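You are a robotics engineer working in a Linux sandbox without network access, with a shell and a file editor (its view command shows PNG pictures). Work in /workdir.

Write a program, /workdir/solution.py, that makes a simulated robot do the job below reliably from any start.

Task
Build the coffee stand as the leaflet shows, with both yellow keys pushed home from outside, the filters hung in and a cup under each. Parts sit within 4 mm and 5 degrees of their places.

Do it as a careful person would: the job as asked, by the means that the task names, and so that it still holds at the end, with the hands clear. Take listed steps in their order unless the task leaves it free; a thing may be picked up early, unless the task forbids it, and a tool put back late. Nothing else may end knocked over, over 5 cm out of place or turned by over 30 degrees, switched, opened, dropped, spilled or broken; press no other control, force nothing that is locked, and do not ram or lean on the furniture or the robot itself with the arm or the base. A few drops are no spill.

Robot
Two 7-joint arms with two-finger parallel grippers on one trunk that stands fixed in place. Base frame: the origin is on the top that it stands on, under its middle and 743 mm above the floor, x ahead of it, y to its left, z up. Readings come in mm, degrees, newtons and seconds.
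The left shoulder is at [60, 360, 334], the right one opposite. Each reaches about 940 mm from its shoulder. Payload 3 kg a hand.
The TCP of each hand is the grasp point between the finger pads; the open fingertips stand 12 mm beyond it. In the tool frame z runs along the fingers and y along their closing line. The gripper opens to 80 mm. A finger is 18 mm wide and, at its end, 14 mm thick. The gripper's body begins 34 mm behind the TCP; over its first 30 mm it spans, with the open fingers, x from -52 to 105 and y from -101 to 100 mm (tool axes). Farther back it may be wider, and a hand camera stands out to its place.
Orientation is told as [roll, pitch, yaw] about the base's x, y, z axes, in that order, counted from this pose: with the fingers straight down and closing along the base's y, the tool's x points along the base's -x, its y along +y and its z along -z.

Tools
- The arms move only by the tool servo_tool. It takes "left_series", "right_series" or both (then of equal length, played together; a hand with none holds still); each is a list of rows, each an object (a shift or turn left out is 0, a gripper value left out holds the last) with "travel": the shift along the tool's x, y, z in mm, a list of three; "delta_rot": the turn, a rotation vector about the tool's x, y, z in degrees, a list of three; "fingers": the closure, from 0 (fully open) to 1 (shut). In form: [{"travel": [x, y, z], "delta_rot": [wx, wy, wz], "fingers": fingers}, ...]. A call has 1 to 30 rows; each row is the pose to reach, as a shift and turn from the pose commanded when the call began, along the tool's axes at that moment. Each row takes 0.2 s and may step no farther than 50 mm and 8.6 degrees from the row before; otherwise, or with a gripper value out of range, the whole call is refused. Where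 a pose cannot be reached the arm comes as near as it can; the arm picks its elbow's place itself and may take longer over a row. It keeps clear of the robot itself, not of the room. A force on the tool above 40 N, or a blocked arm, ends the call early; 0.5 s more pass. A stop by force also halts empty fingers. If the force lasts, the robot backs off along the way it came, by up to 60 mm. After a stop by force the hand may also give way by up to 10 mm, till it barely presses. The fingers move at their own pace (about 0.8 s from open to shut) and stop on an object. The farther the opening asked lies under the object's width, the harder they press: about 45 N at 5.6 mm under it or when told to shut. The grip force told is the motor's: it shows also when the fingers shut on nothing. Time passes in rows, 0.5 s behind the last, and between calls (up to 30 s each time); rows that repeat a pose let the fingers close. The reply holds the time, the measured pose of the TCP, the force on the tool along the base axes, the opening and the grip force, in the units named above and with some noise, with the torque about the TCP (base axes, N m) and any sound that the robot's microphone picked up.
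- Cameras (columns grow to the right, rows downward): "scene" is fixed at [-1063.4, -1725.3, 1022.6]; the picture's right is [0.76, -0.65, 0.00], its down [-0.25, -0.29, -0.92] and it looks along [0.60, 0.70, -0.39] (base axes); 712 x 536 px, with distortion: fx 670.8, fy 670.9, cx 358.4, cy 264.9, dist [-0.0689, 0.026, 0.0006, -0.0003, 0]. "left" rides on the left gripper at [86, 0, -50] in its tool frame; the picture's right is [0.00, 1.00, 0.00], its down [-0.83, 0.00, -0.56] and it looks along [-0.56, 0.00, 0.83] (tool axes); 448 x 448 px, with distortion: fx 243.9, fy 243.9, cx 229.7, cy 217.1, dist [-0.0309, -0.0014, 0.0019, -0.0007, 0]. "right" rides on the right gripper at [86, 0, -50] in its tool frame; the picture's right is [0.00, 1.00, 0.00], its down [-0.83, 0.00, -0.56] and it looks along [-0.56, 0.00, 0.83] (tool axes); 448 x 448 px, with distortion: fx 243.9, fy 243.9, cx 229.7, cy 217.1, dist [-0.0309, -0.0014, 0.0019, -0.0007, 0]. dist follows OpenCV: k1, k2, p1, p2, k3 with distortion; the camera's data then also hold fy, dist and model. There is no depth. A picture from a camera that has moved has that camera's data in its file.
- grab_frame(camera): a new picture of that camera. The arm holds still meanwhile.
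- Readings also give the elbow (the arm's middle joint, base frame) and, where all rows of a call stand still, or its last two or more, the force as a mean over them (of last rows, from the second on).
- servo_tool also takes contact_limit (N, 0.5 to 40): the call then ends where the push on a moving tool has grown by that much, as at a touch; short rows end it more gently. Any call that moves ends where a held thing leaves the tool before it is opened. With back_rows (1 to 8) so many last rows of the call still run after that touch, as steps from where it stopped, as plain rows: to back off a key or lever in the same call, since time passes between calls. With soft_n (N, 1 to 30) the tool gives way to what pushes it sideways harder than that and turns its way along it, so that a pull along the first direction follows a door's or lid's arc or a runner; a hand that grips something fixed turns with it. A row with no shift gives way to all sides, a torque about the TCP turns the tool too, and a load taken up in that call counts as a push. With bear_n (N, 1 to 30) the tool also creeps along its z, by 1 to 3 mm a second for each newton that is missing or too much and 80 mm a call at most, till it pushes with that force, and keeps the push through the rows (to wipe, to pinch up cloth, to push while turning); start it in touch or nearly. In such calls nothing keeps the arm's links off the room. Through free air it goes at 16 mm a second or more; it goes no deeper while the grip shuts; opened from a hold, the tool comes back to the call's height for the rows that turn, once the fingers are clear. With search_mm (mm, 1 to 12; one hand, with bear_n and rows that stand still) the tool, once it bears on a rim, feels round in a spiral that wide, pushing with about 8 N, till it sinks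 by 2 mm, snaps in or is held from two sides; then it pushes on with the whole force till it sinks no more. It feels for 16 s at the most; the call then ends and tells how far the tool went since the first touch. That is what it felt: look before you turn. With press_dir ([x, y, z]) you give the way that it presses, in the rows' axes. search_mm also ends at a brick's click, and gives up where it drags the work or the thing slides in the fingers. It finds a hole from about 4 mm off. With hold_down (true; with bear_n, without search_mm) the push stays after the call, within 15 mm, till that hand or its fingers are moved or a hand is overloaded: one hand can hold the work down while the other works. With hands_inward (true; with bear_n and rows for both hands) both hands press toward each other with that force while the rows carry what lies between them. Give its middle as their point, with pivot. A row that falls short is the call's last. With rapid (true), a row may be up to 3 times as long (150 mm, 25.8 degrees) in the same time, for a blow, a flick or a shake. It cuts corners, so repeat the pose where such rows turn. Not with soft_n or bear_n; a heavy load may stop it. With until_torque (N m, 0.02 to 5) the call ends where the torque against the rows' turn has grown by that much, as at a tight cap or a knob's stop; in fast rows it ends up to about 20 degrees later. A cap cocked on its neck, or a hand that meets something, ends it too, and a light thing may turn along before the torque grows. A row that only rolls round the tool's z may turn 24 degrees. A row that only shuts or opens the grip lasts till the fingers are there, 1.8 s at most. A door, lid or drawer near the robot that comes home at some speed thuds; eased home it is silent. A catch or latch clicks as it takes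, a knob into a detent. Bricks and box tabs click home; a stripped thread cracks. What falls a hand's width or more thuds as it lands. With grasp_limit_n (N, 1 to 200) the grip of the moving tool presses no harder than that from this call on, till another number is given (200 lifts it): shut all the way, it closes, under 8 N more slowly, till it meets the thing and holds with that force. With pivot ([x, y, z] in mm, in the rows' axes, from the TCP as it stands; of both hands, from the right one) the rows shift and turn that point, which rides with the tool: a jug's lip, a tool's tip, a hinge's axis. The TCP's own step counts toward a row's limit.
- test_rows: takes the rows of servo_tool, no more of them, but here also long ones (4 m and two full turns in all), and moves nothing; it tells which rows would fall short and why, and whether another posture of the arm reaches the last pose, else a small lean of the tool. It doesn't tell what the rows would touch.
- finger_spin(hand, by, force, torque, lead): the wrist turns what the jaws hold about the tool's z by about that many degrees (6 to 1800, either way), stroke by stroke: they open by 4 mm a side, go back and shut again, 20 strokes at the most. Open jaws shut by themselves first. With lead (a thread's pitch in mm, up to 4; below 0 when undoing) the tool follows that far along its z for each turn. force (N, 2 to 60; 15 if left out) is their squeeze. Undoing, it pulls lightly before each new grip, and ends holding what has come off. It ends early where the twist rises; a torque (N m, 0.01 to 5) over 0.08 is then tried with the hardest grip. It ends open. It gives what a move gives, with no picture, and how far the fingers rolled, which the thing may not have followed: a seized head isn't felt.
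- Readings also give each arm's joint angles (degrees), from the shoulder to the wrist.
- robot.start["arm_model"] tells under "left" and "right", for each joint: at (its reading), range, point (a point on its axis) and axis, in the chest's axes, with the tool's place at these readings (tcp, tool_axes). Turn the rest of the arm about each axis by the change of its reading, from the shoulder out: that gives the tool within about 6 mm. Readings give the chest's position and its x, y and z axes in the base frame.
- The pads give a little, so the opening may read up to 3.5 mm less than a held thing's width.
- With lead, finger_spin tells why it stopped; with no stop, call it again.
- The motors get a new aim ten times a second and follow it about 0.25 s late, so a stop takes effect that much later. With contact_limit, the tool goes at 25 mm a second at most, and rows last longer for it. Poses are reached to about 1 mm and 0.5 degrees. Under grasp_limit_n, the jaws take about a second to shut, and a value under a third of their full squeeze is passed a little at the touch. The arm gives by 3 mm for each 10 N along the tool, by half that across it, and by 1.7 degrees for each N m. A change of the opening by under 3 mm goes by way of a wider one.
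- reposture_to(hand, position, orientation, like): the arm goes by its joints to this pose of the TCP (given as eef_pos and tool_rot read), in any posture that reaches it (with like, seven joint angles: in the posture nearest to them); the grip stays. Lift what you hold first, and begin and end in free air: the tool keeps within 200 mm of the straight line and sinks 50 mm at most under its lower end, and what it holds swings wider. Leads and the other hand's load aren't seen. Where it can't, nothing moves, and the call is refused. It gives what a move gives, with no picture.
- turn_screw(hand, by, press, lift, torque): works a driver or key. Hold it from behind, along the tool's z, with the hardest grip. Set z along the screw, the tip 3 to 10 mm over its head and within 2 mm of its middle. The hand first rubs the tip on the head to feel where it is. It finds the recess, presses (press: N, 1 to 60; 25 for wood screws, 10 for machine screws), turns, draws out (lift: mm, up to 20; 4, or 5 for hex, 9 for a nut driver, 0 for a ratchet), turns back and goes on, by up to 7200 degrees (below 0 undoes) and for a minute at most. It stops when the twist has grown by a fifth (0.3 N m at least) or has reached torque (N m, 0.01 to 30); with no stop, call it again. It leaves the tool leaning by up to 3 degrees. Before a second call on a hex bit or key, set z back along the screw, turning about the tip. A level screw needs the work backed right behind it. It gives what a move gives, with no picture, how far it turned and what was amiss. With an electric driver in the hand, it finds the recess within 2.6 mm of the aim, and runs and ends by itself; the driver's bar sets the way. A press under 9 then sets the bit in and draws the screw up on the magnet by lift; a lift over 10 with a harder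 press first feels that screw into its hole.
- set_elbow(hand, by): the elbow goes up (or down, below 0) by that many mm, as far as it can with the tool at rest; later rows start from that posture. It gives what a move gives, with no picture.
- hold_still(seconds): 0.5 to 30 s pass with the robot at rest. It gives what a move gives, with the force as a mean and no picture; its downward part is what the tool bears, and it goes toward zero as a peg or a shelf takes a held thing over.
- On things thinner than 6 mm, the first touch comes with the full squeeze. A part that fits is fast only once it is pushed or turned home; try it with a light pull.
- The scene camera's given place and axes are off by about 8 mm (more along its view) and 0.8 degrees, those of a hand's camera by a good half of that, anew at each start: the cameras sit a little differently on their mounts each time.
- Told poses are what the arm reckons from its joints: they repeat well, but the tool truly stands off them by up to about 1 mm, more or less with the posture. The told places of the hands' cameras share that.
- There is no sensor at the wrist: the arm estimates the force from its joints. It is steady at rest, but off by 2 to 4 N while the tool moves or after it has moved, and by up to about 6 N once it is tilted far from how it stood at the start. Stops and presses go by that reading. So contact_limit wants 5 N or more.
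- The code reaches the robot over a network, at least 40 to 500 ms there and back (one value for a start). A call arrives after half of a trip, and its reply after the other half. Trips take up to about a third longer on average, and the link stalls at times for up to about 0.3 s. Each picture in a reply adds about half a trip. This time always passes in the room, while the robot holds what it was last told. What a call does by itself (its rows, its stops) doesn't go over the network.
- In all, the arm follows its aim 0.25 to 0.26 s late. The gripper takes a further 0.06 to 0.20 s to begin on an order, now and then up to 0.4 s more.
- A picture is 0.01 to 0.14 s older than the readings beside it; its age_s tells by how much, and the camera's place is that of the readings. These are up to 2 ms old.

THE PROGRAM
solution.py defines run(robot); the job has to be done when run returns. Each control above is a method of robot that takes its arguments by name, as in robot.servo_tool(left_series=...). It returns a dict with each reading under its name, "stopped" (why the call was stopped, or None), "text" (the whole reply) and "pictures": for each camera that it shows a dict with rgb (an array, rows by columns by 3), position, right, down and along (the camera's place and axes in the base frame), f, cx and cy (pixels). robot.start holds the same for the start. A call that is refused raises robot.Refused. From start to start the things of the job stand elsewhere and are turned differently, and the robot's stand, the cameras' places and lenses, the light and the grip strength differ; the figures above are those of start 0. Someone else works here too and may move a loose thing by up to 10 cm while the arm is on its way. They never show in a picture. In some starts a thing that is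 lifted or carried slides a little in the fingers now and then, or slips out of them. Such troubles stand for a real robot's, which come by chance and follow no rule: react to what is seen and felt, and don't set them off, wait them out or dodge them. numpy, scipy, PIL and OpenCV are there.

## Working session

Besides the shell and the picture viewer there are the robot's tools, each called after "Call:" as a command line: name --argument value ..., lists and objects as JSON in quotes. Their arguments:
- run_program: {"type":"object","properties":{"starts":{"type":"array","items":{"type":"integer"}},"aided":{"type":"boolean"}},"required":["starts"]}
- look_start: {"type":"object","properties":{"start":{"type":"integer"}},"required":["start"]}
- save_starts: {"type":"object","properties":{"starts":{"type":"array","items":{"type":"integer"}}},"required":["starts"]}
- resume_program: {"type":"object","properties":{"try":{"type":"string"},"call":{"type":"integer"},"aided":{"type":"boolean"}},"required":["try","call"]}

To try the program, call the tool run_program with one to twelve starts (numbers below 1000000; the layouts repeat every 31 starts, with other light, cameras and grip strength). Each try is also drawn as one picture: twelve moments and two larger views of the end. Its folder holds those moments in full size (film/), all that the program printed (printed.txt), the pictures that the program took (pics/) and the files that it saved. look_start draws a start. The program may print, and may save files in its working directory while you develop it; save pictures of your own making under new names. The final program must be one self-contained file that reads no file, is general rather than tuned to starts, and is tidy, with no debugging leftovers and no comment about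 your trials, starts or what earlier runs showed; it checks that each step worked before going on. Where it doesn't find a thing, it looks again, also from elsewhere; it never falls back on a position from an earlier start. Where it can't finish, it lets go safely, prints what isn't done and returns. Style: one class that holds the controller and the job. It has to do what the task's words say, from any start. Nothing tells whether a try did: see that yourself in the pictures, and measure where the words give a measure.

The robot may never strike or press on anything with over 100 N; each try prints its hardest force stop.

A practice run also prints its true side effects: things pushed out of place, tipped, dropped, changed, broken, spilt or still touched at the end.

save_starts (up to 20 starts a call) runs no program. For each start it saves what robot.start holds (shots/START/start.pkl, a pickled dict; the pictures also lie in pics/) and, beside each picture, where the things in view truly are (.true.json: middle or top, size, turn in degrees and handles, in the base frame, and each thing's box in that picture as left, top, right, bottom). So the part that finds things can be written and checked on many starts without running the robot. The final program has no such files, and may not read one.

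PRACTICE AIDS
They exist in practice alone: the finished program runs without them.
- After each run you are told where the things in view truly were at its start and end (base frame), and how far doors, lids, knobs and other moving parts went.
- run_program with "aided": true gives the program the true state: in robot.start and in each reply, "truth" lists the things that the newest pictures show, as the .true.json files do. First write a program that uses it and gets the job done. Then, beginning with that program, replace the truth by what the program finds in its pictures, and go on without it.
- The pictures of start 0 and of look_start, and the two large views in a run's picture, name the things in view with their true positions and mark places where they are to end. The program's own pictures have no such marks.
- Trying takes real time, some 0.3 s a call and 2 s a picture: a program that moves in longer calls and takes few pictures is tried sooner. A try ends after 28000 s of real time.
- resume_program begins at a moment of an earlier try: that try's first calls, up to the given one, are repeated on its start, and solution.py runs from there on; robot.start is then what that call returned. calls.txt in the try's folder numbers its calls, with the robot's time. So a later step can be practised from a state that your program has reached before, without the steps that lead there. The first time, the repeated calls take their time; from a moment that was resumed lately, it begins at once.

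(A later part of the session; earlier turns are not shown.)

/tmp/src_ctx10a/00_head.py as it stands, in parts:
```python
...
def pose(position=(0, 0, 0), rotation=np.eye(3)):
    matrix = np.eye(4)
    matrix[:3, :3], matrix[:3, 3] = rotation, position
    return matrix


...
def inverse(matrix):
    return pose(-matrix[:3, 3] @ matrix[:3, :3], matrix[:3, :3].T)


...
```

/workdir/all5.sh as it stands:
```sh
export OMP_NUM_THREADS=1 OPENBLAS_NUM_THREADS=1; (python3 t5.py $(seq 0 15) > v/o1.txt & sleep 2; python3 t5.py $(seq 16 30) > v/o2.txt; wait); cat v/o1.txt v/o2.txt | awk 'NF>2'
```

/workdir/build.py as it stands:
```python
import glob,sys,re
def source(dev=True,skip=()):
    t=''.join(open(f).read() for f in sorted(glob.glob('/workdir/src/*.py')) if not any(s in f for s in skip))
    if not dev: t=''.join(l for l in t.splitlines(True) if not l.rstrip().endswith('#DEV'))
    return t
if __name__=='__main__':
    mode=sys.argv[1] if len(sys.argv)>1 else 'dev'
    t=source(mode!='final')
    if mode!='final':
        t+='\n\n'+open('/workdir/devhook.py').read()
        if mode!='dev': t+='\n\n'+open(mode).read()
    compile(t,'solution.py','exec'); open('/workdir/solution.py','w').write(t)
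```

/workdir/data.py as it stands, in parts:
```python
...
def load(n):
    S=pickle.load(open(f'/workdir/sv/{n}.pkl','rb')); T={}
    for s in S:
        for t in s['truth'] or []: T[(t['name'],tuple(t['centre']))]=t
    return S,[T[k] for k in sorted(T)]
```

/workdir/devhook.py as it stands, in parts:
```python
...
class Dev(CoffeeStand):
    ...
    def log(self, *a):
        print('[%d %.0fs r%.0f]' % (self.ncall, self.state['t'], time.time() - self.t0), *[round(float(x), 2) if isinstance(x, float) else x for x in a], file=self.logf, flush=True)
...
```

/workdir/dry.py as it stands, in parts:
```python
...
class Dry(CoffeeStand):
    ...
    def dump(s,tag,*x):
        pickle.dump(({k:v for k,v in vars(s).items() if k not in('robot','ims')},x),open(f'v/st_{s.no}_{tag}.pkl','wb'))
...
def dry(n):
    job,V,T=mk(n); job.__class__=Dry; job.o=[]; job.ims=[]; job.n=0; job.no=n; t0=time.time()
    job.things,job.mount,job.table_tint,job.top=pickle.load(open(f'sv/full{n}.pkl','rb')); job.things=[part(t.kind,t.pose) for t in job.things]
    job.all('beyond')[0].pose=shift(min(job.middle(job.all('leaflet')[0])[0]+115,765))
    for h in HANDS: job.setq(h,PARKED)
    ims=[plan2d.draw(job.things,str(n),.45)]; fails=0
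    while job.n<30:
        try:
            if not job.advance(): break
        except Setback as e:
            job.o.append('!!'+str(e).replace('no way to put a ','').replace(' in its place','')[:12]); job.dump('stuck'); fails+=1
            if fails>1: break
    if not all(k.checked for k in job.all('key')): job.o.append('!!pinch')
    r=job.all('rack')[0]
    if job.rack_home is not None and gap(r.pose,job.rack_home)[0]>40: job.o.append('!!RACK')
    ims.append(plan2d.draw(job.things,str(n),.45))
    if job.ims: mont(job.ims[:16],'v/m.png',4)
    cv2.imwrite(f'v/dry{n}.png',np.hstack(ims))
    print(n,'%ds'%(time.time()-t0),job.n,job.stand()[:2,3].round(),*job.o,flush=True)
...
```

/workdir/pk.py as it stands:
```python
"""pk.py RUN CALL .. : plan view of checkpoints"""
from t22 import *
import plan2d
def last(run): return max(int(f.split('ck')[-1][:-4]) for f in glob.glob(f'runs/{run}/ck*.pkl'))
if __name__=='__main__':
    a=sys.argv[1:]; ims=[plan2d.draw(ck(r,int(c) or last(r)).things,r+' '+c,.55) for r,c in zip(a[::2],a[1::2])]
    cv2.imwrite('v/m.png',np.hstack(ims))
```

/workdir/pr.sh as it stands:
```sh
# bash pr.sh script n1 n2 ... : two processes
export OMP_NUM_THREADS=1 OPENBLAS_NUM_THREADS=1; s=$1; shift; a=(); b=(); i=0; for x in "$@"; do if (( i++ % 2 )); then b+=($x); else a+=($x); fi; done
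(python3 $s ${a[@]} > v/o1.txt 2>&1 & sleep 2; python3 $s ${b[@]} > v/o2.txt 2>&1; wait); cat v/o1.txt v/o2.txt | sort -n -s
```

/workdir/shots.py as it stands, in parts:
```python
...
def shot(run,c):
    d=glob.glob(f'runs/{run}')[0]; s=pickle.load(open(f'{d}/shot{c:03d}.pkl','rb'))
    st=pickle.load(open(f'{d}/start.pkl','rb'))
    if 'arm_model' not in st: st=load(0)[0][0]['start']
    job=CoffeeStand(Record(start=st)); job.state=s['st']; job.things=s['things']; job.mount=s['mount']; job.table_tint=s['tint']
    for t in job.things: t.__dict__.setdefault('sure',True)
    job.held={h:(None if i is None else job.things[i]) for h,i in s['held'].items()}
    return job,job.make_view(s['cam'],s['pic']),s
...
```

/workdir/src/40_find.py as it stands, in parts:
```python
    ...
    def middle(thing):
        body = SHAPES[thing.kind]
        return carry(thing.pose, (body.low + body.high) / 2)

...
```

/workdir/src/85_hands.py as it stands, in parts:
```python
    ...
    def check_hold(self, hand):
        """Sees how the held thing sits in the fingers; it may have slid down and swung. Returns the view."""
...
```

```bash
cd /workdir; cat t5.py; cat dev.py; cat t22.py; cat mkfull.py; cat lg2.sh; cat lg.sh; cat shots.py; cat t44.py; cat t36.py
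```

```text
from dev import *
ns=[int(a) for a in sys.argv[1:]] or range(31)
for n in ns:
    job,V,T=mk(n); job.chatty=len(ns)==1; t0=time.time(); job.calibrate(V)
    for kind in LOOKS:
        job.things += job.detect(kind, V, job.missing(kind)) if job.missing(kind) else []
    print(n,'%.0fs'%(time.time()-t0),compare(job,T),'keys',[round(float(k.match),2) for k in job.all('key')],flush=True)
if len(ns)==1: mont([overlay(job,V[i],job.things,1.4) for i in (0,1,3,5,6,7)],'v/a.png',3)
import build,pickle,time,sys
open('/workdir/_sol.py','w').write(build.source())
import _sol
from _sol import *
from data import load
from mont import mont
np.set_printoptions(precision=2,suppress=True,linewidth=200)
KIND={'cloth filter':'filter','coffee stand base':'base','enamel cup':'cup','filter board':'board','filter drying rack':'rack','leaflet':'leaflet','painted upright':'upright','tenon key':'key'}
def mk(n,extra=()):
    S,T=load(n); job=CoffeeStand(Record(start=S[0]['start'])); V=[]
    for s in list(S)+list(extra):
        job.state=s['st']; V.append(job.make_view(s['cam'],s['pic']))
    return job,V,T
def true_thing(t):
    k=KIND[t['name']]; P=pose([*t['centre'][:2],0])@turn('z',t['yaw'])
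    if k=='rack': P=P@turn('z',90)
    if k=='key': P=P@turn('z',180)@shift(-7)
    if k=='cup': P=P@shift(-11.5)
    if k=='upright': P=P@shift(-114,0,7)
    if k=='leaflet': P=P@turn('z',90)@shift(-78)
    return part(k,P)
def overlay(job,view,things,scale=2,crop=None,gain=None,flip=True):
    im=view.rgb[...,::-1].astype(float); im=np.clip(im*(gain or 110/np.median(im)),0,255).astype(np.uint8)
    x0=y0=0
    if crop is not None:
        c=job.project(view,np.array([crop[0]],float))[0]; r=crop[1]; x0,y0=int(c[0]-r),int(c[1]-r)
        im=cv2.warpAffine(im,np.float32([[1,0,-x0],[0,1,-y0]]),(2*r,2*r))
    im=cv2.resize(im,None,fx=scale,fy=scale,interpolation=cv2.INTER_CUBIC)
    for t in things:
        if t.kind not in LOOKS: continue
        p,d=job.visible_edges(t,view,[o for o in job.things if o is not t])
        if len(p):
            for u in (job.project(view,carry(t.pose,p))-[x0,y0]+.5)*scale-.5:
                cv2.circle(im,(int(u[0]*16),int(u[1]*16)),14,(255,0,255) if t.kind!='upright' else (255,255,0),-1,cv2.LINE_AA,4)
    return np.ascontiguousarray(im[::-1,::-1]) if flip else im
def calib(job,V,T):
    for h in HANDS: job.find_pads(h,[v for v in V if v.hand==h][:6])
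    th=[true_thing(t) for t in T]; job.things+=[t for t in th if t.kind not in('filter','upright')]
    bb=[t for t in th if t.kind in('base','board')]
    job.fit(bb,V,reaches=(6,5,4,3,2,2,2),calibrate=True); return th,bb
def dm(job,h):
    D=inverse(MOUNT)@job.mount[h]; return np.r_[D[:3,3],np.degrees(Rotation.from_matrix(D[:3,:3]).as_rotvec())]
def true_c(t):
    return np.array(t['centre'])
def my_c(job,t):
    c={'filter':(32,0,-35),'leaflet':(96,0,133),'cup':(11.5,0,29)}.get(t.kind)
    return job.middle(t) if c is None else carry(t.pose,c)
def compare(job,T,full=False):
    out=[]
    for t in T:
        k=KIND[t['name']]; c=[x for x in job.things if x.kind==k]
        if not c: out.append(k+':MISSING'); continue
        b=min(c,key=lambda x:np.linalg.norm(my_c(job,x)-t['centre'])); e=np.linalg.norm(my_c(job,b)-t['centre'])
        dy=heading(b.pose)-t['yaw']+{'key':180,'rack':90,'leaflet':-90}.get(k,0); m=180 if k in('base','board','rack') else 360
        dy=(dy+m/2)%m-m/2
        if k=='upright': dy=0 if abs(heading(b.pose))<70 else 180
        if k=='filter': dy=np.degrees(np.arccos(b.pose[2,2]))-t['tilt']
        bad=e>5 or abs(dy)>5
        if bad or full: out.append('%s%s %.1f/%.0f/%.2f'%('!!' if bad else '',k[:2],e,dy,b.match))
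    return ' '.join(out)
def world(n):
    job,V,T=mk(n); th,job.mount,job.table_tint=pickle.load(open(f'sv/w{n}.pkl','rb'))
    job.things=[t for t in th if t.kind!='filter']+pickle.load(open('sv/filters.pkl','rb'))[n]
    job.things=[part(t.kind,t.pose) for t in job.things]+[part('beyond',np.eye(4))]
    for u in job.all('upright'):
        if abs(heading(u.pose))>90: u.pose=u.pose@shift(228)@turn('z',180)
        t=min([t for t in T if KIND[t['name']]=='upright'],key=lambda t:np.linalg.norm(job.middle(u)-t['centre'])); u.pose=moved(u.pose,t['centre']-job.middle(u))
    return job,V,T
def desc(p):
    if p is None: return 'NONE'
    a=p.thing.pose@p.grasp.pose; b=p.goal.pose@p.grasp.pose
    return '%s%.1f x%d t%d/%d'%(p.hand[0],p.cost,p.grasp.pose[0,3],np.degrees(np.arccos(min(1,-a[2,2]))),np.degrees(np.arccos(min(1,-b[2,2]))))
from shots import *
import __main__
class U(pickle.Unpickler):
    def find_class(s,m,n): return super().find_class(m,n)
def ck(run,c):
    job=CoffeeStand.__new__(CoffeeStand); vars(job).update(pickle.load(open(f'runs/{run}/ck{c}.pkl','rb'))); return job
if __name__=='__main__':
    job=ck('015_start12',480)
    for t in job.things: t.sure=True
    k=[t for t in job.all('key') if not t.seat][0]; k.pose=shift(342.1,153.8,0)@turn('z',-88)@shift(-7)
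    m=job.part_move('key'); print(m.hand,np.degrees(m.taking()),np.degrees(m.setting)); print(np.degrees(job.arms['left'].limits))
    job.held['left']=k;k.in_hand=inverse(m.grasp.pose)
    w=job.route('left',m.taking(),m.setting,16,25)
    for q in w: print(np.degrees(q),job.forward('left',q)[0][0,:3,3],job.arm_room('left',q[None],job.besides(k)))
_ck=ck
def ck(run,c):
    job=_ck(run,c)
    for a in job.arms.values(): a.__dict__.setdefault('dead_ends',[])
    return job
def ck(run,c):
    cs=sorted(int(f.split('ck')[-1][:-4]) for f in glob.glob(f'runs/{run}/ck*.pkl')); c=max([x for x in cs if x<=c] or cs[:1])
    job=_ck(run,c)
    for a in job.arms.values(): a.__dict__.setdefault('dead_ends',[])
    return job
from dev import *
for n in range(31):
    job,V,T=world(n); job.chart_table(V); pickle.dump((job.things,job.mount,job.table_tint,job.top),open(f'sv/full{n}.pkl','wb'))
bash lg.sh $1 | awk '{k=$0; sub(/^\[[^]]*\]/,"",k); if(k!=p) print; p=k}' | grep -v "stock\|in-hand search\|seek base True" | awk '/SETBACK no way/{n++; if(n>2) next} /seek/{if(n>2) next} {print}' | sed 's/ [0-9]*s\]/]/; s/None False/rest/; s/  */ /g' | cut -c1-${2:-100}
# bash lg.sh RUN [from to] : digest of a log; with from/to all lines of those calls
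f=runs/$1/log.txt
if [ -n "$2" ]; then grep -v "TEXT stops so" $f | awk -v a=$2 -v b=$3 '{n=substr($1,2)+0} n>=a&&n<=b' | sed 's/ r[0-9]*\]/]/; s/stopped in row.*TOUCH.*/TOUCH/' | cut -c1-${4:-170}
else grep -E "MOVE|SETBACK|seek|!!|replan|look around|Error|stock" $f | sed 's/ r[0-9]*\]/]/' | cut -c1-130; fi
"""python3 shots.py RUN call.. [-o] : montage of shots, -o overlays the model"""
from dev import *
import glob
def shot(run,c):
    d=glob.glob(f'runs/{run}')[0]; s=pickle.load(open(f'{d}/shot{c:03d}.pkl','rb'))
    st=pickle.load(open(f'{d}/start.pkl','rb'))
    if 'arm_model' not in st: st=load(0)[0][0]['start']
    job=CoffeeStand(Record(start=st)); job.state=s['st']; job.things=s['things']; job.mount=s['mount']; job.table_tint=s['tint']
    for t in job.things: t.__dict__.setdefault('sure',True)
    job.held={h:(None if i is None else job.things[i]) for h,i in s['held'].items()}
    return job,job.make_view(s['cam'],s['pic']),s
if __name__=='__main__':
    ims=[]; run=sys.argv[1]; ov='-o' in sys.argv; sc=1.4 if '-b' not in sys.argv else 2
    for a in sys.argv[2:]:
        if a[0]=='-': continue
        if not a.isdigit(): run=a; continue
        job,v,s=shot(run,int(a)); im=overlay(job,v,job.things if ov else [],sc); cv2.putText(im,a,(5,20),0,0.7,(0,255,255),2); ims.append(im)
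    n=3 if len(ims)>4 or len(ims)==3 else 2
    if len(ims)==1: n=1
    while len(ims)%n: ims.append(ims[0]*0)
    cv2.imwrite('v/m.png',np.vstack([np.hstack(ims[i:i+n]) for i in range(0,len(ims),n)]))
import glob,re,os,collections,numpy as np,sys
H=collections.defaultdict(list)
for r in sorted(glob.glob('runs/0[12]*')):
    if not os.path.exists(r+'/log.txt') or r[5:8]<sys.argv[1] or r[-2:] in('45',): continue
    L=open(r+'/log.txt').read().splitlines(); zs=None; kind=None
    for i,l in enumerate(L):
        if 'MOVE' in l: kind=l.split('MOVE')[1].split()[0]+(' rest' if 'None' in l else ' seat'); zs=None
        m=re.search(r'\[\s*(-?[\d.]+)\s+(-?[\d.]+)\s+(-?[\d.]+)\s*\] F',l)
        if m: p=[float(x) for x in m.groups()]
        if 'contac=25' in l or (kind and 'base' in kind and 'op 41' in l and zs is None): zs=[p]; t0=l
        elif zs is not None and m: zs.append(p)
        if zs is not None and 'slipped out' in l:
            nxt=[x for x in L[i:i+90] if 'seek '+kind.split()[0] in x][:1]
            print(r[5:],l.split()[0],kind,'calls',len(zs),'rise',round(p[2]-zs[0][2]+10),'far',round(np.hypot(p[0]-zs[0][0],p[1]-zs[0][1])),'at',np.round(p),nxt and nxt[0].split('seek')[1][:62]); zs=None
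        if zs is not None and 'confirm' in l: H[kind].append(round(max(z[2] for z in zs))); zs=None
for k in sorted(H): print(k,sorted(H[k]))
from dry import *
job,_=restore('v/st_%s_stuck.pkl'%sys.argv[1]); kind=sys.argv[2]
cv2.imwrite('v/m.png',plan2d.draw(job.things,'stuck',.6))
nm=job.next_move
def next_move(thing,goals=(),keep=()):
    print('next_move',thing.kind,len(goals),[t.kind for t in keep]); m=nm(thing,goals,keep); print(' ->',thing.kind,m and (m.thing.kind,m.goal.pose[:2,3])); return m
job.next_move=next_move
li=job.liftings
def liftings(thing,others,movable=(),effort=FAIR):
    P=li(thing,others,movable,effort)
    if effort>BRIEF: print('  liftings',thing.kind,effort,len(P),[(p.hand[0],round(float(p.cost),1),p.grasp.width,[b.kind for b in p.blockers],p.taking() is not None) for p in P[:6]],sum(p.taking() is not None for p in P))
    return P
job.liftings=liftings
rs=job.rests
def rests(*a,**k):
    x=rs(*a,**k); print('  rests',a[0].kind,len(x),[(int(g.pose[0,3]),int(g.pose[1,3])) for g in x[:6]]); return x
job.rests=rests
try: job.part_move(kind)
except Setback as e: print(e)
```

```bash
cd /workdir; sed -i "s/job.all('beyond')\[0\].pose=shift(min(job.middle(job.all('leaflet')\[0\])\[0\]+115,765))/job.all('beyond')[0].pose=job.all('leaflet')[0].pose/" dry.py; time bash all5.sh
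```

```text
0 28s  keys [0.76, 0.74]
1 26s !!fi 244.3/1/0.77 keys [0.78, 0.78]
2 16s  keys [0.78, 0.75]
3 15s !!le 9.4/0/0.76 keys [0.81, 0.8]
4 25s  keys [0.84, 0.76]
5 26s  keys [0.74, 0.73]
6 17s  keys [0.78, 0.73]
7 31s  keys [0.77, 0.74]
8 22s !!fi 438.5/15/0.74 keys [0.78, 0.76]
9 15s  keys [0.78, 0.77]
10 39s  keys [0.82, 0.72]
11 21s !!fi 173.6/-0/0.86 keys [0.8, 0.74]
12 19s  keys [0.78, 0.73]
13 33s  keys [0.77, 0.75]
14 24s !!fi 346.6/1/0.67 keys [0.83, 0.77]
15 26s  keys [0.82, 0.72]
16 28s !!fi 271.5/52/0.72 keys [0.78, 0.68]
17 20s !!le 5.8/0/0.86 keys [0.82, 0.8]
18 35s !!le 6.2/0/0.72 keys [0.8, 0.76]
19 22s  keys [0.84, 0.82]
20 19s !!fi 230.9/9/0.80 keys [0.75, 0.73]
21 27s filter:MISSING filter:MISSING keys [0.77, 0.77]
22 27s  keys [0.77, 0.76]
23 18s  keys [0.79, 0.73]
24 31s  keys [0.79, 0.75]
25 25s  keys [0.78, 0.76]
26 25s !!ra 6.1/-1/0.51 keys [0.78, 0.76]
27 19s  keys [0.84, 0.83]
28 29s !!fi 351.5/1/0.78 keys [0.83, 0.79]
29 28s !!fi 8.5/8/0.67 keys [0.8, 0.72]
30 16s !!ra 6.9/-0/0.47 keys [0.78, 0.77]
real	6m24.491s
user	12m7.684s
sys	0m11.194s
```

```bash
cd /workdir; cat data.py; python3 - <<'E'
from data import load
print(len(load(21)[0]))
E
rm -rf /tmp/old; mkdir /tmp/old; cp *.py /tmp/old/; cd /tmp/old; ln -s /workdir/sv sv; ln -s /workdir/runs runs; mkdir v; sed -i "s#/workdir/src#/tmp/src_ctx9a#" build.py; sed -i "s#/workdir/_sol.py#/tmp/old/_sol.py#" dev.py; bash /workdir/pr.sh t5.py 8 21 1 11
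```

```text
import pickle,numpy as np
def load(n):
    S=pickle.load(open(f'/workdir/sv/{n}.pkl','rb')); T={}
    for s in S:
        for t in s['truth'] or []: T[(t['name'],tuple(t['centre']))]=t
    return S,[T[k] for k in sorted(T)]
10
1 17s !!fi 244.5/1/0.78 keys [0.78, 0.77]
8 15s !!fi 438.6/15/0.75 keys [0.78, 0.75]
11 16s !!fi 173.4/-0/0.85 keys [0.8, 0.72]
21 20s filter:MISSING filter:MISSING keys [0.77, 0.76]
```

```bash
cd /workdir; for r in runs/02*; do echo $r; grep -n "MOVE board\|confirm board\|in-hand search\|set board\|SETBACK.*board" $r/log.txt | awk '/MOVE board/{f=1} f' | head -12 | sed 's/ r[0-9]*\]/]/' | cut -c1-100; done | head -150
```

```text
runs/020_start31
38:[35 60s] MOVE board left to None False [453.1 411.1   0. ] cost 5.1 w 38
44:[40 100s] confirm board 0.81 333 [0.6 0.1]
53:[48 115s] confirm board 0.73 204 [0.5 0.4]
62:[55 126s] confirm board 0.88 333 [0.8 0.1]
63:[55 126s] set board True [0.8 0.1]
279:[214 470s] !! in-hand search 0.71 [57.1 20.9]
453:[329 697s] MOVE board left to -1 True [319.8   3.8 200. ] cost 0.4 w 38
462:[337 713s] confirm board 0.8 333 [0.4 0. ]
471:[345 728s] confirm board 0.89 198 [0.3 0.1]
476:[348 731s] confirm board 0.89 197 [0.2 0.1]
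488:[355 743s] confirm board 0.82 302 [0.8 0.5]
491:[355 743s] set board True [0.3 0.1]
runs/020_start34
38:[35 53s] MOVE board right to None False [528.9 256.    0. ] cost 4.9 w 38
44:[40 81s] confirm board 0.84 331 [1.8 0.1]
54:[49 96s] confirm board 0.88 191 [0.3 0.2]
63:[56 107s] confirm board 0.87 331 [0.7 0. ]
64:[56 107s] set board True [0.7 0. ]
88:[74 146s] !! in-hand search 0.65 [2.4 3.6]
389:[285 535s] MOVE board left to -1 True [311.1   4.2 200. ] cost 0.3 w 38
397:[292 550s] confirm board 0.78 329 [0.9 0. ]
407:[301 565s] confirm board 0.75 207 [0.3 0.2]
412:[304 568s] confirm board 0.76 208 [0.1 0.2]
424:[311 580s] confirm board 0.88 296 [0.5 0.7]
427:[311 580s] set board True [0.7 0. ]
runs/020_start36
38:[35 46s] MOVE board left to None False [465.8 445.4   0. ] cost 5.0 w 38
44:[40 83s] confirm board 0.43 333 [4.4 0. ]
53:[48 95s] confirm board 0.7 203 [1.1 2.1]
58:[54 104s] SETBACK the board slipped out of the fingers
69:[63 114s] confirm board 0.64 691 [8.6 0.2]
87:[75 136s] !! in-hand search 0.56 [11.8  3.1]
150:[119 218s] !! in-hand search 0.62 [1.5 5.4]
529:[393 549s] !! in-hand search 0.63 [10.7  1.6]
535:[396 553s] !! in-hand search 0.62 [0.6 0.4]
580:[423 604s] !! in-hand search 0.63 [6.5 4.3]
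588:[427 614s] !! in-hand search 0.64 [0.1 0.2]
794:[574 892s] !! in-hand search 0.32 [0. 0.]
runs/020_start37
467:[340 622s] MOVE board right to -1 True [344.2 -69.5 200. ] cost 0.6 w 38
477:[349 645s] confirm board 0.81 332 [0.3 0. ]
487:[358 661s] confirm board 0.65 179 [1.4 0.2]
488:[358 661s] !! in-hand search 0.65 [1.4 0.2]
493:[361 664s] confirm board 0.69 180 [0.2 0.2]
494:[361 664s] !! in-hand search 0.69 [0.2 0.2]
506:[368 676s] confirm board 0.82 309 [1.1 0.2]
509:[368 676s] set board True [0.1 0.1]
703:[504 927s] !! in-hand search 0.42 [0. 0.]
709:[507 931s] !! in-hand search 0.37 [0. 0.]
887:[624 1123s] confirm board 0.79 525 [1.8 0.4]
runs/020_start39
38:[35 44s] MOVE board left to None False [510.2 410.4   0. ] cost 5.4 w 38
44:[40 79s] confirm board 0.88 333 [0.7 0.1]
53:[48 90s] confirm board 0.85 212 [1.1 0.2]
62:[55 98s] confirm board 0.87 333 [0.5 0.2]
63:[55 98s] set board True [0.5 0.2]
376:[297 494s] !! in-hand search 0.93 [37.2 13.4]
585:[439 739s] MOVE board left to -1 True [274.1 141.6 200. ] cost 0.9 w 38
590:[443 745s] confirm board 0.87 340 [0.3 0. ]
596:[449 755s] SETBACK the board slipped out of the fingers
607:[458 765s] confirm board 0.93 680 [4.9 0.1]
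610:[458 765s] MOVE board left to -1 True [274.1 141.6 200. ] cost 1.7 w 38
615:[462 770s] confirm board 0.93 329 [1.2 0.1]
runs/020_start41
38:[35 45s] MOVE board right to None False [517.7 276.4   0. ] cost 5.3 w 38
44:[40 74s] confirm board 0.8 332 [2.  0.2]
50:[47 85s] SETBACK the board slipped out of the fingers
68:[60 107s] confirm board 0.89 194 [2.4 0.2]
81:[68 117s] MOVE board left to None False [469.  375.6   0. ] cost 4.7 w 38
85:[71 122s] confirm board 0.83 334 [0.2 0.1]
94:[79 135s] confirm board 0.69 197 [4.7 1.1]
95:[79 135s] !! in-hand search 0.79 [2.6 0.4]
104:[86 145s] confirm board 0.83 333 [0.9 0.2]
105:[86 145s] set board True [0.9 0.2]
387:[297 498s] !! in-hand search 0.58 [10.1  3.9]
393:[300 501s] !! in-hand search 0.6 [1.4 1. ]
runs/020_start42
70:[64 115s] MOVE board right to None False [428.5 286.7   0. ] cost 4.4 w 38
78:[71 134s] confirm board 0.79 329 [1.4 0.1]
87:[79 146s] confirm board 0.76 204 [1.  0.6]
96:[86 155s] confirm board 0.67 329 [0.  0.1]
97:[86 155s] set board True [0.  0.1]
251:[204 364s] !! in-hand search 0.23 [0. 0.]
550:[405 689s] MOVE board right to -1 True [336.  -40.7 200. ] cost 0.4 w 38
556:[410 698s] confirm board 0.76 329 [0.7 0.1]
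566:[419 712s] confirm board 0.85 204 [0.6 0.1]
571:[422 714s] confirm board 0.86 201 [0.2 0.2]
583:[429 726s] confirm board 0.88 296 [0.9 0.3]
586:[429 726s] set board True [0.1 0.1]
runs/020_start45
96:[86 151s] MOVE board right to None False [ 505.5 -664.1    0. ] cost 7.7 w 38
105:[94 169s] confirm board 0.76 330 [0.6 0.1]
115:[103 185s] confirm board 0.8 196 [1.8 0.3]
124:[110 195s] confirm board 0.82 328 [1.  0.1]
125:[110 195s] set board True [1.  0.1]
652:[463 766s] MOVE board right to -1 True [ 313.2 -188.   200. ] cost 1.0 w 38
657:[467 770s] confirm board 0.77 340 [0.6 0. ]
668:[477 784s] confirm board 0.88 181 [1.  0.1]
673:[480 786s] confirm board 0.87 184 [0.2 0.1]
685:[487 796s] confirm board 0.84 318 [2. 1.]
688:[487 796s] set board True [0.1 0. ]
749:[528 854s] !! in-hand search 0.69 [1.5 5. ]
runs/020_start46
38:[35 45s] MOVE board left to None False [537.6 194.5   0. ] cost 4.2 w 38
45:[41 81s] confirm board 0.9 330 [0.4 0. ]
54:[49 93s] confirm board 0.82 208 [1.6 0.4]
63:[56 101s] confirm board 0.81 329 [0.4 0.1]
64:[56 101s] set board True [0.4 0.1]
81:[67 118s] !! in-hand search 0.83 [4.  5.1]
362:[258 422s] MOVE board left to -1 True [331.9 -31.6 200. ] cost 0.3 w 38
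372:[267 440s] confirm board 0.84 329 [0.1 0.1]
381:[275 451s] confirm board 0.85 202 [0.5 0.5]
386:[278 453s] confirm board 0.88 201 [0.1 0.1]
398:[285 464s] confirm board 0.82 297 [0.6 0.2]
401:[285 464s] set board True [0.3 0.1]
runs/020_start47
38:[35 44s] MOVE board left to None False [476.7 412.2   0. ] cost 4.9 w 38
44:[40 74s] confirm board 0.85 333 [0.1 0. ]
52:[47 84s] confirm board 0.84 192 [5.9 0.4]
61:[54 93s] confirm board 0.83 331 [1.5 0.5]
62:[54 93s] set board True [1.5 0.5]
469:[347 584s] MOVE board left to -1 True [317.6  -4.8 200. ] cost 0.3 w 38
478:[355 599s] confirm board 0.85 333 [1.5 0. ]
487:[363 612s] confirm board 0.82 183 [2.  0.3]
492:[366 614s] confirm board 0.83 184 [0.1 0. ]
503:[372 638s] SETBACK holding the board does not go home
506:[374 639s] confirm board 0.34 178 [1.3 3.3]
507:[374 639s] !! in-hand search 0.6 [12.6  8.4]
runs/020_start71
runs/020_start82
```

```bash
cd /workdir; cat t43.py; python3 - <<'E'
from pk import *
job,v,s=shot('020_start47',int(sorted(glob.glob('runs/020_start47/shot*.pkl'))[20][-7:-4]))
print(s['truth'][:3])
E
```

```text
"""board insertions: estimate against truth"""
from pk import *
import re,os
kind=sys.argv[1]
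for r in sorted(glob.glob('runs/0[12]*')):
    if not os.path.exists(r+'/log.txt') or r[5:8]<sys.argv[2]: continue
    L=open(r+'/log.txt').read().splitlines(); on=False; lastlook=None; first=False; conf=''
    for l in L:
        if 'MOVE' in l: on=f'MOVE {kind}' in l and 'None' not in l
        m=re.match(r'\[(\d+) ',l)
        if not m or not on: continue
        if 'confirm '+kind in l: lastlook=int(m[1]); first=True; conf=l.split(kind)[1]
        if 'sink short' in l and first:
            first=False
            try: job,v,s=shot(r[5:],lastlook)
            except Exception as e: continue
            h=s['cam']; th=job.held[h]; T=[t for t in s['truth'] or [] if KIND[t['name']]==kind]
            if th is None or not T: continue
            job.check_hold=None; job.confirm(th,[v],HELD); t=min(T,key=lambda t:np.linalg.norm(job.middle(th)-t['centre']))
            tl=inverse(th.pose)@v.tool
            B=[t for t in s['truth'] if KIND[t['name']]=='base']; U=[(t['centre'],t['tilt']) for t in s['truth'] if KIND[t['name']]=='upright']
            print(r[5:],lastlook,h[0],'grasp tilt',np.degrees(np.arcsin(tl[2,0])).round(),'err',((job.middle(th)-t['centre'])@th.pose[:3,:3]).round(1),'tilt',round(np.degrees(np.arccos(th.pose[2,2])),1),t['tilt'],'dyaw',round((heading(th.pose)-t['yaw']+90)%180-90,1),conf[:10],'->',l.split()[-1],[u[1] for u in U])
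        if ('plug short' in l) and on: print('        plug',l.split('short')[1])
[{'name': 'coffee stand base', 'centre': [269.0, -76.0, 15.0], 'size': [310.0, 130.0, 30.0], 'yaw': -91.0, 'tilt': 0, 'foot_top_z': [0.0, 30.0]}, {'name': 'filter board', 'centre': [478.0, 414.0, 7.0], 'size': [310.0, 100.0, 14.0], 'yaw': -17.0, 'tilt': 0, 'foot_top_z': [0.0, 14.0]}, {'name': 'painted upright', 'centre': [358.0, 273.0, 7.0], 'size': [14.0, 50.0, 228.0], 'yaw': -11.0, 'tilt': 90, 'foot_top_z': [0.0, 14.0]}]
```

```bash
cd /workdir; cat > t45.py <<'E'
"""all shots with a board in hand: estimate vs truth"""
from pk import *
import re,os
def board_shots(frm='016'):
    for r in sorted(glob.glob('runs/0[12]*')):
        if not os.path.exists(r+'/log.txt') or r[5:8]<frm: continue
        for f in sorted(glob.glob(r+'/shot*.pkl')):
            s=pickle.load(open(f,'rb')); i=s['held'][s['cam']]
            if i is not None and s['things'][i].kind=='board' and any(t['name']=='filter board' for t in s['truth'] or []):
                yield r[5:],s['call']
if __name__=='__main__':
    if not os.path.exists('v/bshots.pkl'): pickle.dump(list(board_shots()),open('v/bshots.pkl','wb'))
    L=pickle.load(open('v/bshots.pkl','rb'))
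    for r,c in L:
        if len(sys.argv)>1 and not any(a in r for a in sys.argv[1:]): continue
        job,v,s=shot(r,c); h=s['cam']; th=job.held[h]; t=[t for t in s['truth'] if t['name']=='filter board'][0]
        job.look=lambda hand:v; job.note=lambda *a:None
        tilt0=np.degrees(np.arccos(min(1,th.pose[2,2]))); tl=inverse(th.pose)@v.tool
        t0=time.time(); job.check_hold(h)
        print(r,c,h[0],'g%d'%np.degrees(np.arcsin(tl[1,2])),'tilt was %.0f est %.1f true %d'%(tilt0,np.degrees(np.arccos(min(1,th.pose[2,2]))),t['tilt']),'err',((job.middle(th)-t['centre'])@th.pose[:3,:3]).round(1),'m %.2f %d'%(th.match,th.seen),'%.0fs'%(time.time()-t0))
E
python3 t45.py
```

```text
016_start1 46 l g0 tilt was 0 est 0.3 true 0 err [-0.1 -0.8 -0.3] m 0.88 206 0s
016_start1 255 l g0 tilt was 0 est 0.2 true 0 err [ 0.2 -0.5  0. ] m 0.00 0 0s
016_start1 258 l g0 tilt was 0 est 0.1 true 0 err [-0.   0.8  0.1] m 0.00 0 0s
016_start21 49 l g0 tilt was 0 est 0.6 true 0 err [ 0.5  0.5 -1.2] m 0.85 188 0s
016_start21 405 l g0 tilt was 0 est 0.2 true 0 err [ 0.4 -0.1  2.2] m 0.00 0 0s
016_start21 408 l g0 tilt was 0 est 0.3 true 1 err [ 0.4 -1.5 -0.3] m 0.00 0 0s
016_start7 46 l g0 tilt was 0 est 0.3 true 0 err [-0.   0.7  0.7] m 0.00 0 0s
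016_start7 340 l g0 tilt was 0 est 0.1 true 0 err [0.6 0.8 0.6] m 0.00 0 0s
016_start7 343 l g0 tilt was 0 est 0.2 true 0 err [-0.1  1.3 -1.1] m 0.00 0 0s
017_start33 46 r g0 tilt was 0 est 0.3 true 0 err [-0.2  1.1 -0.4] m 0.79 147 0s
017_start33 360 l g0 tilt was 0 est 0.0 true 0 err [-0.1  0.  -0.4] m 0.00 0 0s
017_start33 363 l g0 tilt was 0 est 0.2 true 0 err [ 0.3 -1.6 -0.8] m 0.00 0 0s
017_start35 46 r g0 tilt was 0 est 0.2 true 0 err [0.  0.6 0.6] m 0.00 0 0s
017_start35 457 l g-24 tilt was 0 est 0.1 true 0 err [0.4 0.3 0.7] m 0.00 0 0s
017_start35 460 l g-24 tilt was 0 est 0.2 true 1 err [-0.1  0.8 -1. ] m 0.00 0 0s
017_start51 443 r g0 tilt was 0 est 0.1 true 0 err [ 1.   1.5 -0.5] m 0.00 0 0s
017_start51 446 r g0 tilt was 0 est 0.1 true 0 err [ 0.5  1.8 -0.3] m 0.00 0 0s
017_start54 394 l g-24 tilt was 0 est 0.1 true 1 err [-0.1 -0.6  0.3] m 0.00 0 0s
017_start54 397 l g-24 tilt was 0 est 0.1 true 0 err [-0.6 -3.5 -0.9] m 0.00 0 0s
017_start56 388 l g23 tilt was 0 est 0.1 true 1 err [-0.3  1.1  4.8] m 0.00 0 0s
017_start56 391 l g24 tilt was 0 est 0.2 true 1 err [-0.1 -0.7 -1.2] m 0.00 0 0s
017_start59 463 r g0 tilt was 0 est 0.0 true 4 err [0.7 5.1 5.9] m 0.00 0 0s
017_start59 466 r g4 tilt was 0 est 0.4 true 0 err [-0.9 -0.4 -0.1] m 0.00 0 0s
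020_start31 48 l g11 tilt was 0 est 0.3 true 0 err [-0.2 -0.4 -1.3] m 0.73 204 0s
020_start31 345 l g0 tilt was 0 est 0.3 true 0 err [-0.6  0.5 -0.6] m 0.89 198 0s
020_start31 348 l g0 tilt was 0 est 0.3 true 0 err [-0.4 -0.1 -0.7] m 0.89 197 0s
020_start34 49 r g0 tilt was 0 est 0.1 true 0 err [-0.3  0.5 -2.1] m 0.88 191 0s
020_start34 301 l g0 tilt was 0 est 0.3 true 0 err [-0.5 -0.3 -0.6] m 0.75 207 0s
020_start34 304 l g0 tilt was 0 est 0.3 true 0 err [-0.3 -0.9  0. ] m 0.76 208 0s
020_start36 48 l g-11 tilt was 0 est 2.1 true 0 err [-0.4 -2.5  1.3] m 0.70 203 0s
020_start37 358 r g-11 tilt was 0 est 0.3 true 0 err [ 0.4  0.5 -0.7] m 0.65 40 1s
020_start37 361 r g-11 tilt was 0 est 0.4 true 0 err [ 0.9  1.1 -0.3] m 0.69 48 1s
020_start39 48 l g11 tilt was 0 est 0.5 true 0 err [-0.2 -0.6 -0.5] m 0.85 212 0s
020_start39 472 l g24 tilt was 0 est 6.0 true 0 err [ 0.  -5.3  4.2] m 0.73 48 0s
020_start39 475 l g30 tilt was 0 est 0.4 true 6 err [ -0.3 -10.4   4.1] m 0.72 48 0s
020_start39 504 l g30 tilt was 0 est 12.4 true 36 err [ 0.6 -3.8 -0.3] m 0.59 64 1s
020_start39 507 l g17 tilt was 0 est 2.1 true 49 err [  0.6 -10.9   0.8] m 0.63 101 1s
020_start39 515 l g19 tilt was 0 est 2.2 true 48 err [  0.3 -14.1   0.7] m 0.65 66 1s
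020_start39 518 l g22 tilt was 0 est 2.6 true 46 err [ -0.2 -22.1   0.8] m 0.68 66 1s
020_start39 529 l g24 tilt was 0 est 0.0 true 54 err [  0.3 -20.8   6.9] m 0.33 52 1s
020_start39 558 l g-11 tilt was 0 est 0.4 true 0 err [-0.4  0.5 -0.5] m 0.78 212 0s
020_start39 561 l g-11 tilt was 0 est 0.2 true 0 err [ 0.4  0.7 -0.6] m 0.79 212 0s
020_start41 79 l g11 tilt was 0 est 0.2 true 0 err [-1.4 -1.2 -0.1] m 0.79 41 1s
020_start41 518 l g0 tilt was 0 est 5.0 true 0 err [-1.3  9.3  7.7] m 0.76 183 0s
020_start41 521 l g-5 tilt was 0 est 0.2 true 5 err [-0.8  9.3  7.8] m 0.79 182 0s
020_start41 581 l g-5 tilt was 0 est 8.9 true 10 err [-0.5 -1.7  3.8] m 0.72 190 0s
020_start41 584 l g3 tilt was 0 est 18.9 true 19 err [-0.3  0.2  0.6] m 0.79 37 1s
020_start42 79 r g0 tilt was 0 est 0.4 true 0 err [-0.3  0.3 -0.6] m 0.76 204 0s
020_start42 419 r g0 tilt was 0 est 0.1 true 0 err [ 0.5  1.2 -0.4] m 0.85 204 0s
020_start42 422 r g0 tilt was 0 est 0.1 true 0 err [ 0.   1.2 -0.7] m 0.86 201 0s
020_start45 103 r g0 tilt was 0 est 0.3 true 0 err [ 0.8  1.4 -1. ] m 0.80 196 0s
020_start45 477 r g-24 tilt was 0 est 0.3 true 0 err [ 0.2 -0.1 -1.1] m 0.88 181 0s
020_start45 480 r g-24 tilt was 0 est 0.4 true 1 err [ 0.1  1.  -0.9] m 0.87 184 0s
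020_start46 49 l g0 tilt was 0 est 0.4 true 0 err [-0.  -1.4 -0.9] m 0.82 208 0s
020_start46 275 l g0 tilt was 0 est 0.4 true 0 err [-0.5 -0.8 -0.3] m 0.85 202 0s
020_start46 278 l g0 tilt was 0 est 0.4 true 1 err [-0.1 -0.2 -0.1] m 0.88 201 0s
020_start47 47 l g0 tilt was 0 est 0.3 true 0 err [-0.2  2.  -1.3] m 0.84 192 0s
020_start47 363 l g0 tilt was 0 est 0.0 true 0 err [-0.4 -1.4 -1.1] m 0.82 183 0s
020_start47 366 l g0 tilt was 0 est 0.1 true 0 err [-0.6 -1.7 -1.2] m 0.83 184 0s
020_start47 374 l g0 tilt was 0 est 8.6 true 5 err [-0.2  5.7  8.9] m 0.60 44 1s
020_start47 377 l g8 tilt was 0 est 5.1 true 7 err [-0.9  7.8  9.3] m 0.59 36 1s
020_start47 380 l g3 tilt was 0 est 0.2 true 4 err [-0.5  7.6  9.6] m 0.62 32 1s
020_start47 383 l g3 tilt was 0 est 0.2 true 4 err [-0.6  8.4  9.1] m 0.63 38 1s
020_start47 417 r g0 tilt was 0 est 0.8 true 1 err [-0.5 -2.3 -1. ] m 0.78 92 1s
020_start47 420 r g1 tilt was 0 est 0.3 true 0 err [-0.6 -1.5 -1.2] m 0.78 199 0s
```

```bash
cd /workdir; python3 shots.py 020_start39 475 507 020_start41 518 584 020_start47 366 377
```

```text
(no output)
```

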